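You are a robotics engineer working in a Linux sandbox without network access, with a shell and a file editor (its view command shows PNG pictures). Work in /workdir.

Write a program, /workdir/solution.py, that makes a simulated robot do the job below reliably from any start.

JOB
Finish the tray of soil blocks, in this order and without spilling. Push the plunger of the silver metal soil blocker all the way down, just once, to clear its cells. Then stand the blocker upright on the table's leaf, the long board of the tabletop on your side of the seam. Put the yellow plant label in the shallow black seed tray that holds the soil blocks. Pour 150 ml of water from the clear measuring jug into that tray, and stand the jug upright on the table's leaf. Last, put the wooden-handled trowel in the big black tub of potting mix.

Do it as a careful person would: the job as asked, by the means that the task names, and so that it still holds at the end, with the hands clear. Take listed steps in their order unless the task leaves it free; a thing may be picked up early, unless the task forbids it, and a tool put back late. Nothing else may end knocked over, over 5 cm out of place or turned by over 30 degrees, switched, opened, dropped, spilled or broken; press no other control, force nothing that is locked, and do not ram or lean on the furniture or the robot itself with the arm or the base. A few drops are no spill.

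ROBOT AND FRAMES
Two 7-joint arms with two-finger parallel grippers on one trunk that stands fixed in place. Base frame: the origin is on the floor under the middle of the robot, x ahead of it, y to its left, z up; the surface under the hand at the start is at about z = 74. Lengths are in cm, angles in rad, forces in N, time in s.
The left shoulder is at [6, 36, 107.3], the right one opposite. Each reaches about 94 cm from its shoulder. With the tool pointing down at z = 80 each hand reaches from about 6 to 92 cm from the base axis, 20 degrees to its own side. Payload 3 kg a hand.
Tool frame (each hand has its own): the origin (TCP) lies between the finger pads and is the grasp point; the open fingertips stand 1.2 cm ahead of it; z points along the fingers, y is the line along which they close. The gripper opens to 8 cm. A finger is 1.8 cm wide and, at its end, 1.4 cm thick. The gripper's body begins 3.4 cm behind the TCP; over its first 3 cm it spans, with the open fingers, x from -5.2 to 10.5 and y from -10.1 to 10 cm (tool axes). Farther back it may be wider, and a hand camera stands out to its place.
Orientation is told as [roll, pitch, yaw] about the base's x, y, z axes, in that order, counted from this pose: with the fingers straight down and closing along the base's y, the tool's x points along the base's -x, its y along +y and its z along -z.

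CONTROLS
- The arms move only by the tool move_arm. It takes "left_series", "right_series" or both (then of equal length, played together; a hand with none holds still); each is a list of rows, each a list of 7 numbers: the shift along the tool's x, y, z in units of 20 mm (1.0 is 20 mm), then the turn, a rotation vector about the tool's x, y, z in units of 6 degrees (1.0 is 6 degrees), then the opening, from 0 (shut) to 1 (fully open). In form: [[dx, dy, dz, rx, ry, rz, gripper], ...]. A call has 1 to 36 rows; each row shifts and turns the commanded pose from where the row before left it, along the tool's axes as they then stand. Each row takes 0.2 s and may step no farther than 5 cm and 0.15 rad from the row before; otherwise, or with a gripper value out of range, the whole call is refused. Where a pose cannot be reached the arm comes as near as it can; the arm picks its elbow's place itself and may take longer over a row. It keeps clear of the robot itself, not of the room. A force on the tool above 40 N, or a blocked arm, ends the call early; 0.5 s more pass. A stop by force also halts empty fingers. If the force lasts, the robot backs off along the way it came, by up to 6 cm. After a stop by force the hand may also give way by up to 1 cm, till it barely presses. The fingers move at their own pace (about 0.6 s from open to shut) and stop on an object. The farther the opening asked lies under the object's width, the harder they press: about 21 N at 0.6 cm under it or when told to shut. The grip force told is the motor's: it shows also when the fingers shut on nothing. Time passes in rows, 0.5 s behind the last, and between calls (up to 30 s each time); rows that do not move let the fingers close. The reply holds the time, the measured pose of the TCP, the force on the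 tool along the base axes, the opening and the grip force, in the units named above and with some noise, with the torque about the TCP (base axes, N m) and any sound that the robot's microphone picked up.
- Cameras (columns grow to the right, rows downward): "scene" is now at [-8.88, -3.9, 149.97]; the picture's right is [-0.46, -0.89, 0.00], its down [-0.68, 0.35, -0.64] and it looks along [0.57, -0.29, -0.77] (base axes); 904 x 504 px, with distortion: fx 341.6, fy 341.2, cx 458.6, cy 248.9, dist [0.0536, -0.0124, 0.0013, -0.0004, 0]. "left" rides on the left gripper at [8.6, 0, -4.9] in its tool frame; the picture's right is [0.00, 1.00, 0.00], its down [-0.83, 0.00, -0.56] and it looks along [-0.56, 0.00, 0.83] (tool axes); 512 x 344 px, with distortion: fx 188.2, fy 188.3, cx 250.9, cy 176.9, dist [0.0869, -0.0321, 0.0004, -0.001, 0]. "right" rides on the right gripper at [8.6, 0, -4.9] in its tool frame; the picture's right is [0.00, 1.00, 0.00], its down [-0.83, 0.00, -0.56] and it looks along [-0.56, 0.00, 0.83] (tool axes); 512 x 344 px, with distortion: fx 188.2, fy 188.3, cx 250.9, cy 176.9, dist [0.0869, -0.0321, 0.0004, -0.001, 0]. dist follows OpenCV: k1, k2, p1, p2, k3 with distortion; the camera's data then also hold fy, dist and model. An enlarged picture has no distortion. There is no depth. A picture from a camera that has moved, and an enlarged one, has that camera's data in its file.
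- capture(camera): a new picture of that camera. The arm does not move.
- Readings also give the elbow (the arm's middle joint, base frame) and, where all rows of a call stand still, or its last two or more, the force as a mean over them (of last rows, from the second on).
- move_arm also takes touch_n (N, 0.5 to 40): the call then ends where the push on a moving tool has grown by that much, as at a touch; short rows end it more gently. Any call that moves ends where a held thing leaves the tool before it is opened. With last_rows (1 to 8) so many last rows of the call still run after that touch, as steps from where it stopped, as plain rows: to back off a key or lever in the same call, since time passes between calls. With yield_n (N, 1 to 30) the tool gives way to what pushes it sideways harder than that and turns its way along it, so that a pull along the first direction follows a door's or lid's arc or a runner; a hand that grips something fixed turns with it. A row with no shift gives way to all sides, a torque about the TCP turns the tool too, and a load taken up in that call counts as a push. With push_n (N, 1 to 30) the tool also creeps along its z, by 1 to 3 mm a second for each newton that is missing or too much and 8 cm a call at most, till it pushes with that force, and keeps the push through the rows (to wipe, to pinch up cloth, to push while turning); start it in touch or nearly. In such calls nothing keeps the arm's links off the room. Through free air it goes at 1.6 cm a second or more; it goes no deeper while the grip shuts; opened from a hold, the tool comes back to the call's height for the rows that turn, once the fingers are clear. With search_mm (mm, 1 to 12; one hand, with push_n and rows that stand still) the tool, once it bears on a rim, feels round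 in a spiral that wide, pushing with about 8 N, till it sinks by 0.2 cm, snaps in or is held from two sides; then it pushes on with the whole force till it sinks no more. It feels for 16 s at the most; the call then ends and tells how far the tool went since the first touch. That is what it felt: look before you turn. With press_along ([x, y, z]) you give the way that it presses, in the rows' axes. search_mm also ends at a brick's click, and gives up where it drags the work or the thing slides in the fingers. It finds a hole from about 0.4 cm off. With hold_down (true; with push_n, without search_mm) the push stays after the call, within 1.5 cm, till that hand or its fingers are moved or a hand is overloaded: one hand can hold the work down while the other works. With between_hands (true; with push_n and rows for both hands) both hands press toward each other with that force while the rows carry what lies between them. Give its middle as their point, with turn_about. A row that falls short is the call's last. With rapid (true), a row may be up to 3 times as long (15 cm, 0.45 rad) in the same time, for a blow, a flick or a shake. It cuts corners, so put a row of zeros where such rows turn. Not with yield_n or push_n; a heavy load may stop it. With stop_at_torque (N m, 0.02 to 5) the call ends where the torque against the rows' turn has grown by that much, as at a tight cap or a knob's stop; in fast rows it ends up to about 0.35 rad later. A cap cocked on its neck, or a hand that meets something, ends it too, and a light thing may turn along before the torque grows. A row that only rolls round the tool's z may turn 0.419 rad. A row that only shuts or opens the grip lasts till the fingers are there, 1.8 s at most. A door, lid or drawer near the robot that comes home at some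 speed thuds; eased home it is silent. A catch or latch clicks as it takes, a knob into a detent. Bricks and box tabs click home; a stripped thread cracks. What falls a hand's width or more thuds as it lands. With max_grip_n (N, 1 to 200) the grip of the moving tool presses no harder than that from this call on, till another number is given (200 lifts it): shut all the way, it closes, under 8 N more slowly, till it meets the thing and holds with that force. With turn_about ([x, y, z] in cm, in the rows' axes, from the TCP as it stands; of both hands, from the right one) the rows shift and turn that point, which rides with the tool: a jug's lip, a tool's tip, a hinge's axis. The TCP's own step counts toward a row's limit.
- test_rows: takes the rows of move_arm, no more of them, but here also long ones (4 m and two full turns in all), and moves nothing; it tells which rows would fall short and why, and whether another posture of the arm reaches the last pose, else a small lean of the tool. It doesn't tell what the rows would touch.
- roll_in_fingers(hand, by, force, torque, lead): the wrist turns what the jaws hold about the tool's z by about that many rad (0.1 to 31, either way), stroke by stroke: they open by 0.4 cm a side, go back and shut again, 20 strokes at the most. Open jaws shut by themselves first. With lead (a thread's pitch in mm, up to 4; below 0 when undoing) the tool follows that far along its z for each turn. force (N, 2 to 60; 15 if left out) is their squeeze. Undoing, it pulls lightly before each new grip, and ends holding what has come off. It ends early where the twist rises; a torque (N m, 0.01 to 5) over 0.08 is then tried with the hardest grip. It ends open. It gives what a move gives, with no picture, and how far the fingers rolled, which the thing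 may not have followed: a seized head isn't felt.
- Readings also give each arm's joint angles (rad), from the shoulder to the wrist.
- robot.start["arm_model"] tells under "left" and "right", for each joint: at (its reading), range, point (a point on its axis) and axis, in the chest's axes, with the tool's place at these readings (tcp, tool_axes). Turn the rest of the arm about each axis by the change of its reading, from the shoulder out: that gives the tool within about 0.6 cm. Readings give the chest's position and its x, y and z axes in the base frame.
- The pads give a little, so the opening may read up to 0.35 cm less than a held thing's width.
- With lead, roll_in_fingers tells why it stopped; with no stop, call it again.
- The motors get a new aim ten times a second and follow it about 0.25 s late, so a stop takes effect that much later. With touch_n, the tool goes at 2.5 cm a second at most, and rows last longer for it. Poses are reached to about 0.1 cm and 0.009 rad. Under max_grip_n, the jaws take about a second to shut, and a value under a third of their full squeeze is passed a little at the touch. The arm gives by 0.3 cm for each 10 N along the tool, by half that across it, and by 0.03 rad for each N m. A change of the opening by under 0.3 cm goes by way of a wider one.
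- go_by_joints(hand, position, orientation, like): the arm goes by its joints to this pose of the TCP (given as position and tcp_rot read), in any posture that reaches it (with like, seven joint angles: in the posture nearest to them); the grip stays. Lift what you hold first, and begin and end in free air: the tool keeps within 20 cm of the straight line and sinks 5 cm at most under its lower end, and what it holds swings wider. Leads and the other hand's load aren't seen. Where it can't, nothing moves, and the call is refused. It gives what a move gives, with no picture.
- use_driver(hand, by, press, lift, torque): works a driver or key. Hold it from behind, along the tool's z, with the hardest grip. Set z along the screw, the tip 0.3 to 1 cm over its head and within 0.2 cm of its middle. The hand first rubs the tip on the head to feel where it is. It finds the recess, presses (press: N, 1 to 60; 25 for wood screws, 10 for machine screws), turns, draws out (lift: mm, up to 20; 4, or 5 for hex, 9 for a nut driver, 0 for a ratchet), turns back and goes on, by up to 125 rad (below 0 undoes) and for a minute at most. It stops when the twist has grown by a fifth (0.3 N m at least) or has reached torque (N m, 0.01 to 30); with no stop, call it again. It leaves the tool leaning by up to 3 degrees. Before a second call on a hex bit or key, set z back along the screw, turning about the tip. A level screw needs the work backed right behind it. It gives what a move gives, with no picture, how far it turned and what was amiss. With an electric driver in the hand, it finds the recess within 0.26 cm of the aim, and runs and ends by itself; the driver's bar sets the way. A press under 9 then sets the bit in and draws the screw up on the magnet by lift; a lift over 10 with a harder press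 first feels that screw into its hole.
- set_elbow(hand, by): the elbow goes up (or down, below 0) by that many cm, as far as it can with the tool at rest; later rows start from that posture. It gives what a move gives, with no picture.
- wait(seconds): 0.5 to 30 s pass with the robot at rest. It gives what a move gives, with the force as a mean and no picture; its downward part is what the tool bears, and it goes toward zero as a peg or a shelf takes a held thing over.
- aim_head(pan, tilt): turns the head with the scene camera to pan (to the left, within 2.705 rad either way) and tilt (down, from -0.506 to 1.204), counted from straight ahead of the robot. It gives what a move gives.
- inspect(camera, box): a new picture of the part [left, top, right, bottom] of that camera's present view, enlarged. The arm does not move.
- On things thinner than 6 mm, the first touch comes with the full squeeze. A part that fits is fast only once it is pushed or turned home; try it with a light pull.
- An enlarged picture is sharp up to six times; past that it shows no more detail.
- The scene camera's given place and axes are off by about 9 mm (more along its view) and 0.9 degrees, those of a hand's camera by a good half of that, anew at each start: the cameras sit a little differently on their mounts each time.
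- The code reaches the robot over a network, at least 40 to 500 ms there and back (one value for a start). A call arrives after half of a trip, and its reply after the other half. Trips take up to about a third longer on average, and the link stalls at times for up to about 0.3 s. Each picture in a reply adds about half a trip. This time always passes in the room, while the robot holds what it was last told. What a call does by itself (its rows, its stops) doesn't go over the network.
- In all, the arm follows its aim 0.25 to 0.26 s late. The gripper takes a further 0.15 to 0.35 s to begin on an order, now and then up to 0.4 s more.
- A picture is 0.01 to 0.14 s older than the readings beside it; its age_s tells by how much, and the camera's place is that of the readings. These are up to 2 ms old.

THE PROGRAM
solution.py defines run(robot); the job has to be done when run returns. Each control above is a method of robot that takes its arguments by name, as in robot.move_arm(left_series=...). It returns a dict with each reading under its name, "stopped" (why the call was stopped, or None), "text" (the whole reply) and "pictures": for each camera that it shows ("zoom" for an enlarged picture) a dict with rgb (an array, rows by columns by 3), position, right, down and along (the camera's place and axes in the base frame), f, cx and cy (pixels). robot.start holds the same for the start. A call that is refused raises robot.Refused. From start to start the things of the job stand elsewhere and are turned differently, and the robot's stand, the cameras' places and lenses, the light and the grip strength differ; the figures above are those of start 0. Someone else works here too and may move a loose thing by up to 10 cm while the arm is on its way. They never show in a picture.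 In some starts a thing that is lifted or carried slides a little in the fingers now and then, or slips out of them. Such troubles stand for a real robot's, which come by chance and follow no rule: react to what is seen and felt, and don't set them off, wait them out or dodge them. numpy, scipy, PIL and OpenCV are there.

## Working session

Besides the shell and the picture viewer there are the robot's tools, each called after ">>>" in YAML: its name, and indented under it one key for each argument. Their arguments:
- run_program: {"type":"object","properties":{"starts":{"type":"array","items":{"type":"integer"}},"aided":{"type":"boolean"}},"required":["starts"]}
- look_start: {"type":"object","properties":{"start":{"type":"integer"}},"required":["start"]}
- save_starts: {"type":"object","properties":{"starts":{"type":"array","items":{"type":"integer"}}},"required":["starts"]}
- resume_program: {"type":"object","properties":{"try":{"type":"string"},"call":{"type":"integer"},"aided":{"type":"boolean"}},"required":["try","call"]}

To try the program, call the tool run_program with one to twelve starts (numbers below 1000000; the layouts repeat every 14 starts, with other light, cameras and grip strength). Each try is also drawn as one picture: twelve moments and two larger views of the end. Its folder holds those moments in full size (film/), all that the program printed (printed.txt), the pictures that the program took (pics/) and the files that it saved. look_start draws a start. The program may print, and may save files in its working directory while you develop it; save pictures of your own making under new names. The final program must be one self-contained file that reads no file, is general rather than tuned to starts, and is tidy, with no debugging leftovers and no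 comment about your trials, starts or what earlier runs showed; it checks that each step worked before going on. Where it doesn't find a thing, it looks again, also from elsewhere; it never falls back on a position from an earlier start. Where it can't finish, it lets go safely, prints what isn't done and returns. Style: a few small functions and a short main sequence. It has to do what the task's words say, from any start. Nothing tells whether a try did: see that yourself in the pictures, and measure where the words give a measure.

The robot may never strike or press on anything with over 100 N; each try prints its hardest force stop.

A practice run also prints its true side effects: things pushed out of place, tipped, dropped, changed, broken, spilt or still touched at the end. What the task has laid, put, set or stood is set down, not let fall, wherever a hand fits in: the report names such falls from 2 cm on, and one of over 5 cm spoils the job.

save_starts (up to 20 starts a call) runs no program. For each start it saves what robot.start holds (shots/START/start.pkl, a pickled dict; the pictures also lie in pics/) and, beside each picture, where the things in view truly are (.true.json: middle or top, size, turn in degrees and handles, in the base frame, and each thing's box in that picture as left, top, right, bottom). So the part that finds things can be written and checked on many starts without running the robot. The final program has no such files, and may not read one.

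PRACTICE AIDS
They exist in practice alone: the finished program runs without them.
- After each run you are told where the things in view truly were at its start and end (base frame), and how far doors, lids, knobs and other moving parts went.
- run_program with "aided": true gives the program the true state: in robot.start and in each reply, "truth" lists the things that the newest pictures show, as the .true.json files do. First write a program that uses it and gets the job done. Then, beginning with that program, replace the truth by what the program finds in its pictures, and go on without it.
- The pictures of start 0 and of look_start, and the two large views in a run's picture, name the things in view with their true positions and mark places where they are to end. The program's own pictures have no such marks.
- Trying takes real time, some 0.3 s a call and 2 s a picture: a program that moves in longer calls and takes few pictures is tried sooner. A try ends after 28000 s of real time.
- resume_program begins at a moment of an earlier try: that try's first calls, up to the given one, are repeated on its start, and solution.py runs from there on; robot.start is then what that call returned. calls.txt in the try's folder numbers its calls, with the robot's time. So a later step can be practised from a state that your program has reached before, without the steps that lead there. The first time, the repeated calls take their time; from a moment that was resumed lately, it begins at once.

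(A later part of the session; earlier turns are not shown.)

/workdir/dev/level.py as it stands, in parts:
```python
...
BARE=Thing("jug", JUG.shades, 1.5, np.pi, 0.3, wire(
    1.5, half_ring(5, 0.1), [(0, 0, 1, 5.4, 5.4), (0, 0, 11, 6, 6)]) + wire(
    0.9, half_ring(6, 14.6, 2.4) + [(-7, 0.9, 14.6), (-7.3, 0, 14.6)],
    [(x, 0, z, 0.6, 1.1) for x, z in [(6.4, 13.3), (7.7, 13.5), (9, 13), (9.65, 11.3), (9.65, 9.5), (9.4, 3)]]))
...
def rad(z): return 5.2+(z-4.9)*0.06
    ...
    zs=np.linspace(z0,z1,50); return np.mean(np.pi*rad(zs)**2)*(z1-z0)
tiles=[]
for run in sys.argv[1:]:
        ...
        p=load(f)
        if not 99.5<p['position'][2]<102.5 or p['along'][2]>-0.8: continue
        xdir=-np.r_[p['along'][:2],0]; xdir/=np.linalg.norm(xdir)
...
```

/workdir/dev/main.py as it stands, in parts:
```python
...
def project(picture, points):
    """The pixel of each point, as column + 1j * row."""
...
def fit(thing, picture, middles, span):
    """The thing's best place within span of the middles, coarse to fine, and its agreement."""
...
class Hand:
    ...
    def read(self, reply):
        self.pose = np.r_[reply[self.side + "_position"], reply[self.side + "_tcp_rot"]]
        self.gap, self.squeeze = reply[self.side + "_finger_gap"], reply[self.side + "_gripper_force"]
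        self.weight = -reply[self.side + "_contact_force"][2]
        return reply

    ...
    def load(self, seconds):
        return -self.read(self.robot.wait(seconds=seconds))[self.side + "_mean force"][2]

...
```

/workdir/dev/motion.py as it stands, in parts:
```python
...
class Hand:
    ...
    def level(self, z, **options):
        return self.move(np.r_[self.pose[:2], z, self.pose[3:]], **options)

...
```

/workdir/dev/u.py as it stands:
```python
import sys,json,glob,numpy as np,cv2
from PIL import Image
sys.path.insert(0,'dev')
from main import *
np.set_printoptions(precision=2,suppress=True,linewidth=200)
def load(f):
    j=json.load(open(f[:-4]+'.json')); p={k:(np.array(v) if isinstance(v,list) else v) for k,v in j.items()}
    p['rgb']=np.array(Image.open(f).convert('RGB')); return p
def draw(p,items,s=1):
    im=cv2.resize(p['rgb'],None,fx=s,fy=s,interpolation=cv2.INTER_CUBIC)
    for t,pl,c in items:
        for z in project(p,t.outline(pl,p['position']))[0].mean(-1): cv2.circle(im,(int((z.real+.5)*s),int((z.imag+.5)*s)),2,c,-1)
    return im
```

View /tmp/m.png

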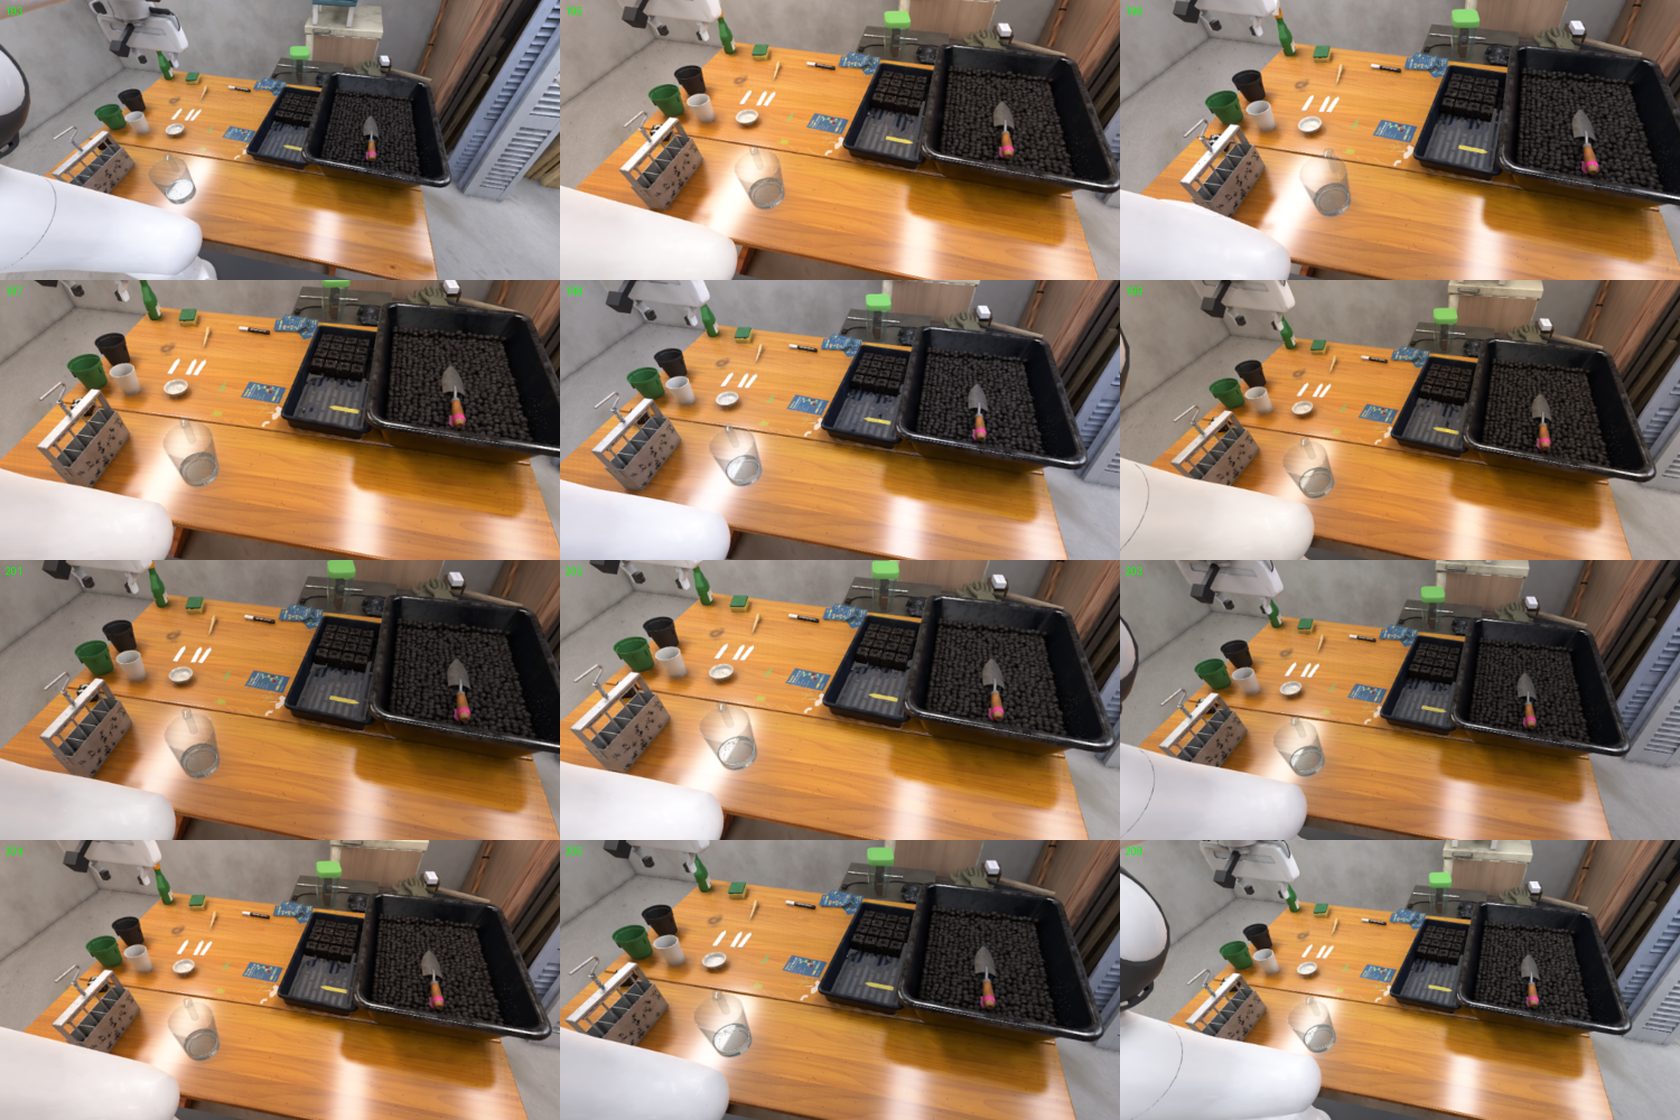

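```bash
cd /workdir && cat > dev/scale.py <<'E'
import sys
src=open('dev/level.py').read().split('tiles=[]')[0]; exec(src)
pairs={195:('147','208'),196:('192','257'),197:('163','222'),199:('139','208'),201:('130','202'),202:('145','209'),204:('213','273'),205:('173','237'),208:('129','190')}
rows=[[],[]]; S=40
for n,ids in pairs.items():
    for k,i in enumerate(ids):
        p=load(glob.glob(f'runs/048_start{n}/pics/{i}_*.png')[0])
        xdir=-np.r_[p['along'][:2],0]; xdir/=np.linalg.norm(xdir); tcp=p['position']-8.6*xdir
        pl,s=fit(BARE,p,np.r_[tcp[:2],74,0],(12,12,0,np.pi))
        a,z=np.meshgrid(np.linspace(1.3,0.2,185),np.arange(13,0,-1/S)); r=rad(z)
        P=np.dstack([pl[0]+r*np.cos(pl[3]-a),pl[1]+r*np.sin(pl[3]-a),74+z])
        q=project(p,P); im=cv2.remap(p['rgb'],np.float32(q.real),np.float32(q.imag),cv2.INTER_CUBIC)
        for h in range(1,13): cv2.line(im,(0,(13-h)*S),(14,(13-h)*S),(0,255,0),1); cv2.putText(im,str(h),(15,(13-h)*S+4),0,.4,(0,255,0),1)
        cv2.putText(im,f'{n} '+('before','after')[k],(60,515),0,.5,(255,255,255),1); rows[k].append(im)
Image.fromarray(np.vstack([np.hstack(r) for r in rows])).save('/tmp/m.png')
E
python3 dev/scale.py
```

```text
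(no output)
```

View /tmp/m.png

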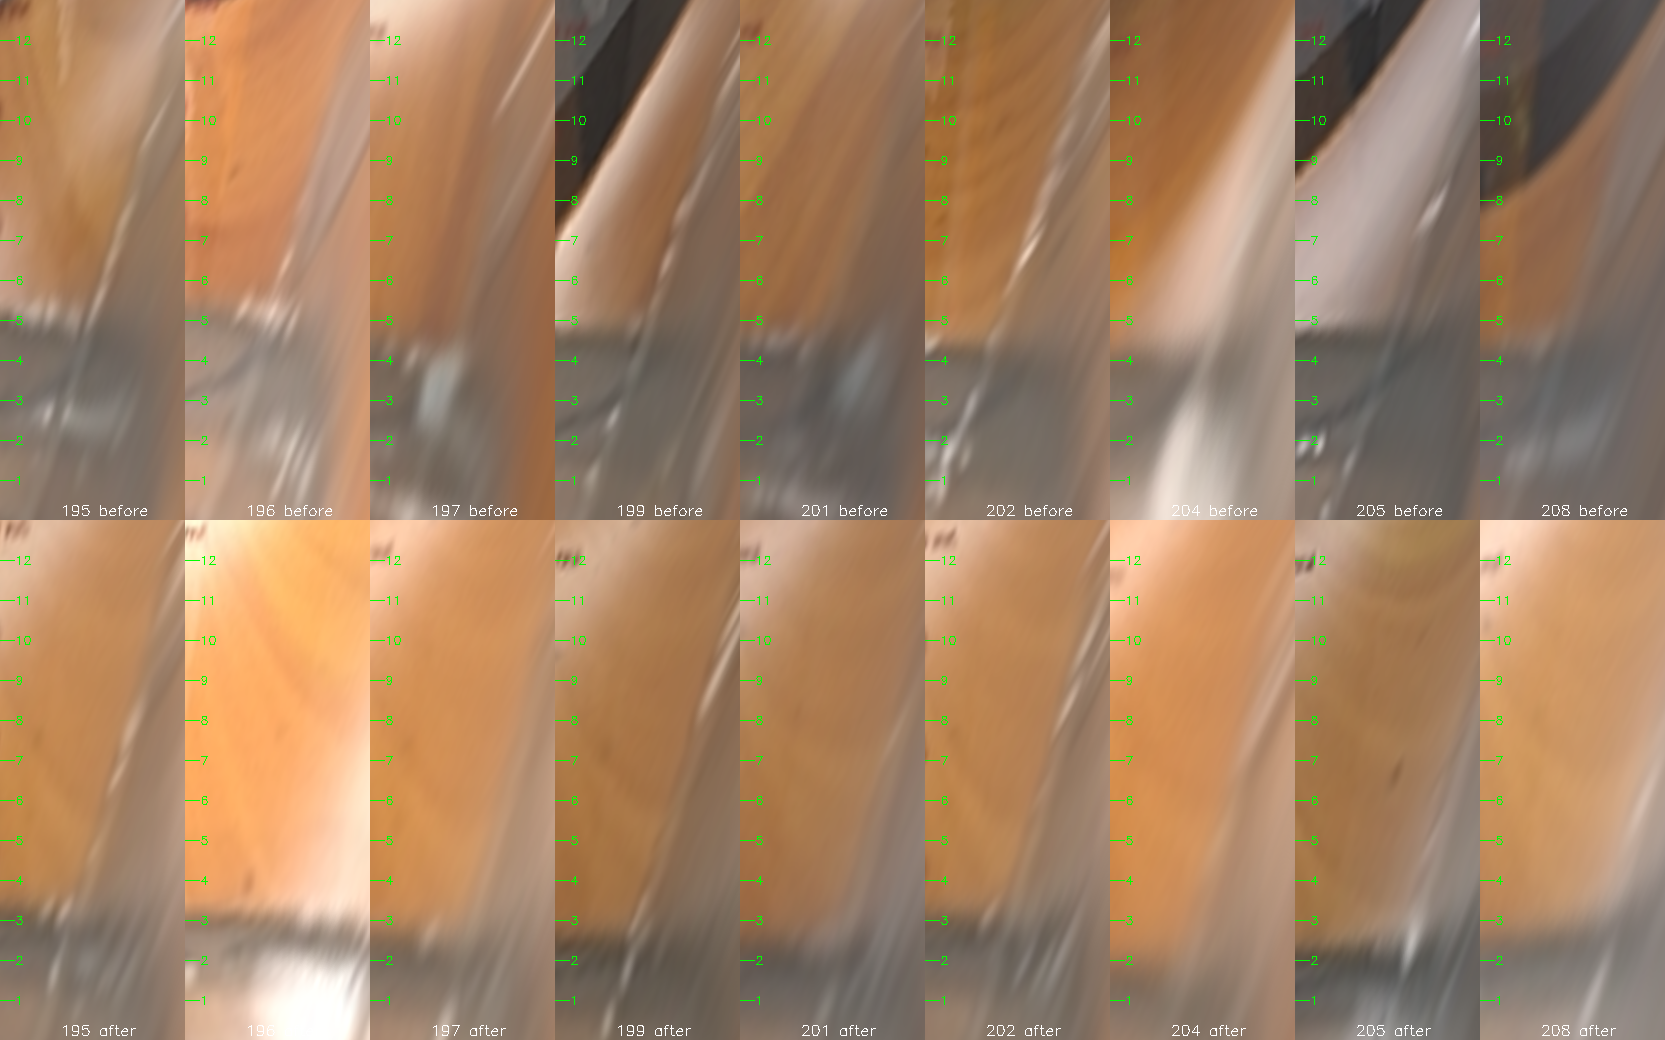

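```bash
cd /workdir && sed -i 's/np.linspace(1.3,0.2,185)/np.linspace(2.15,1.1,185)/' dev/scale.py && python3 dev/scale.py; diff solution.py runs/048_start208/solution.py && echo "solution.py is the version that was run"; grep -nE "open\(|truth|pickle|import " solution.py; python3 -m pyflakes solution.py 2>&1 | head -3; wc -l solution.py
```

```text
solution.py is the version that was run
7:from contextlib import suppress
8:from dataclasses import dataclass
9:from itertools import product
10:from typing import Callable
12:import cv2
13:import numpy as np
14:from scipy.spatial.transform import Rotation
python3.13: No module named pyflakes
902 solution.py
```

View /tmp/m.png

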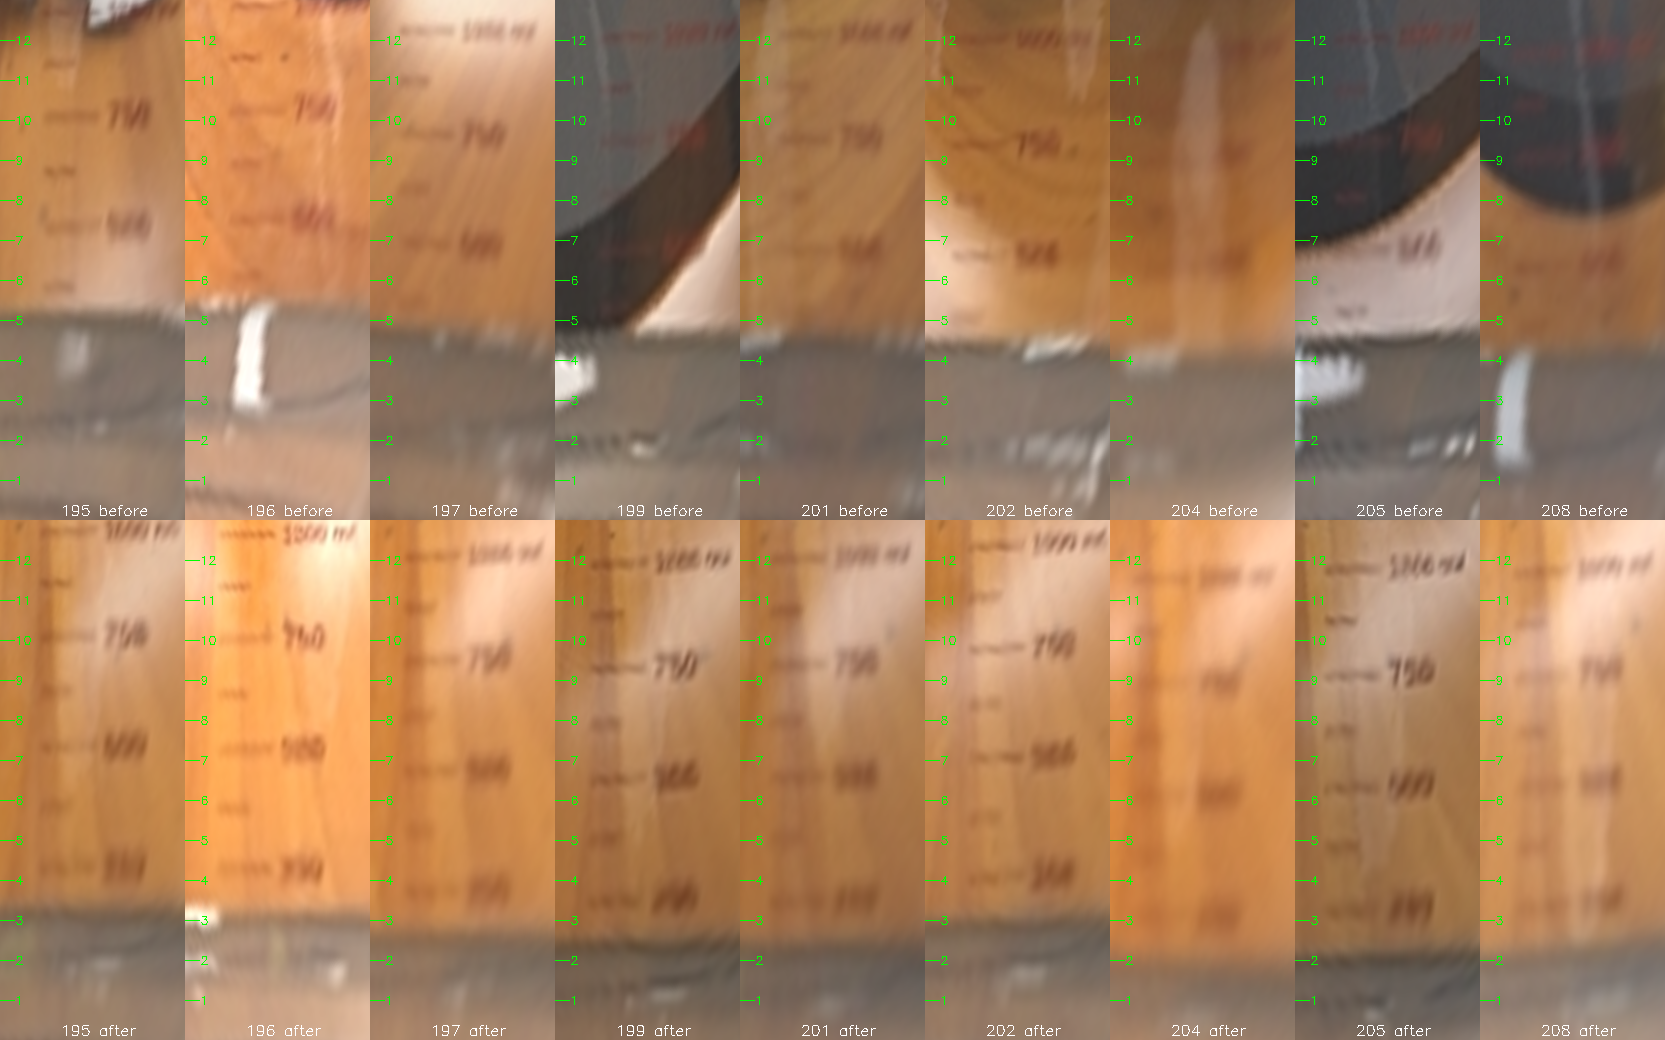

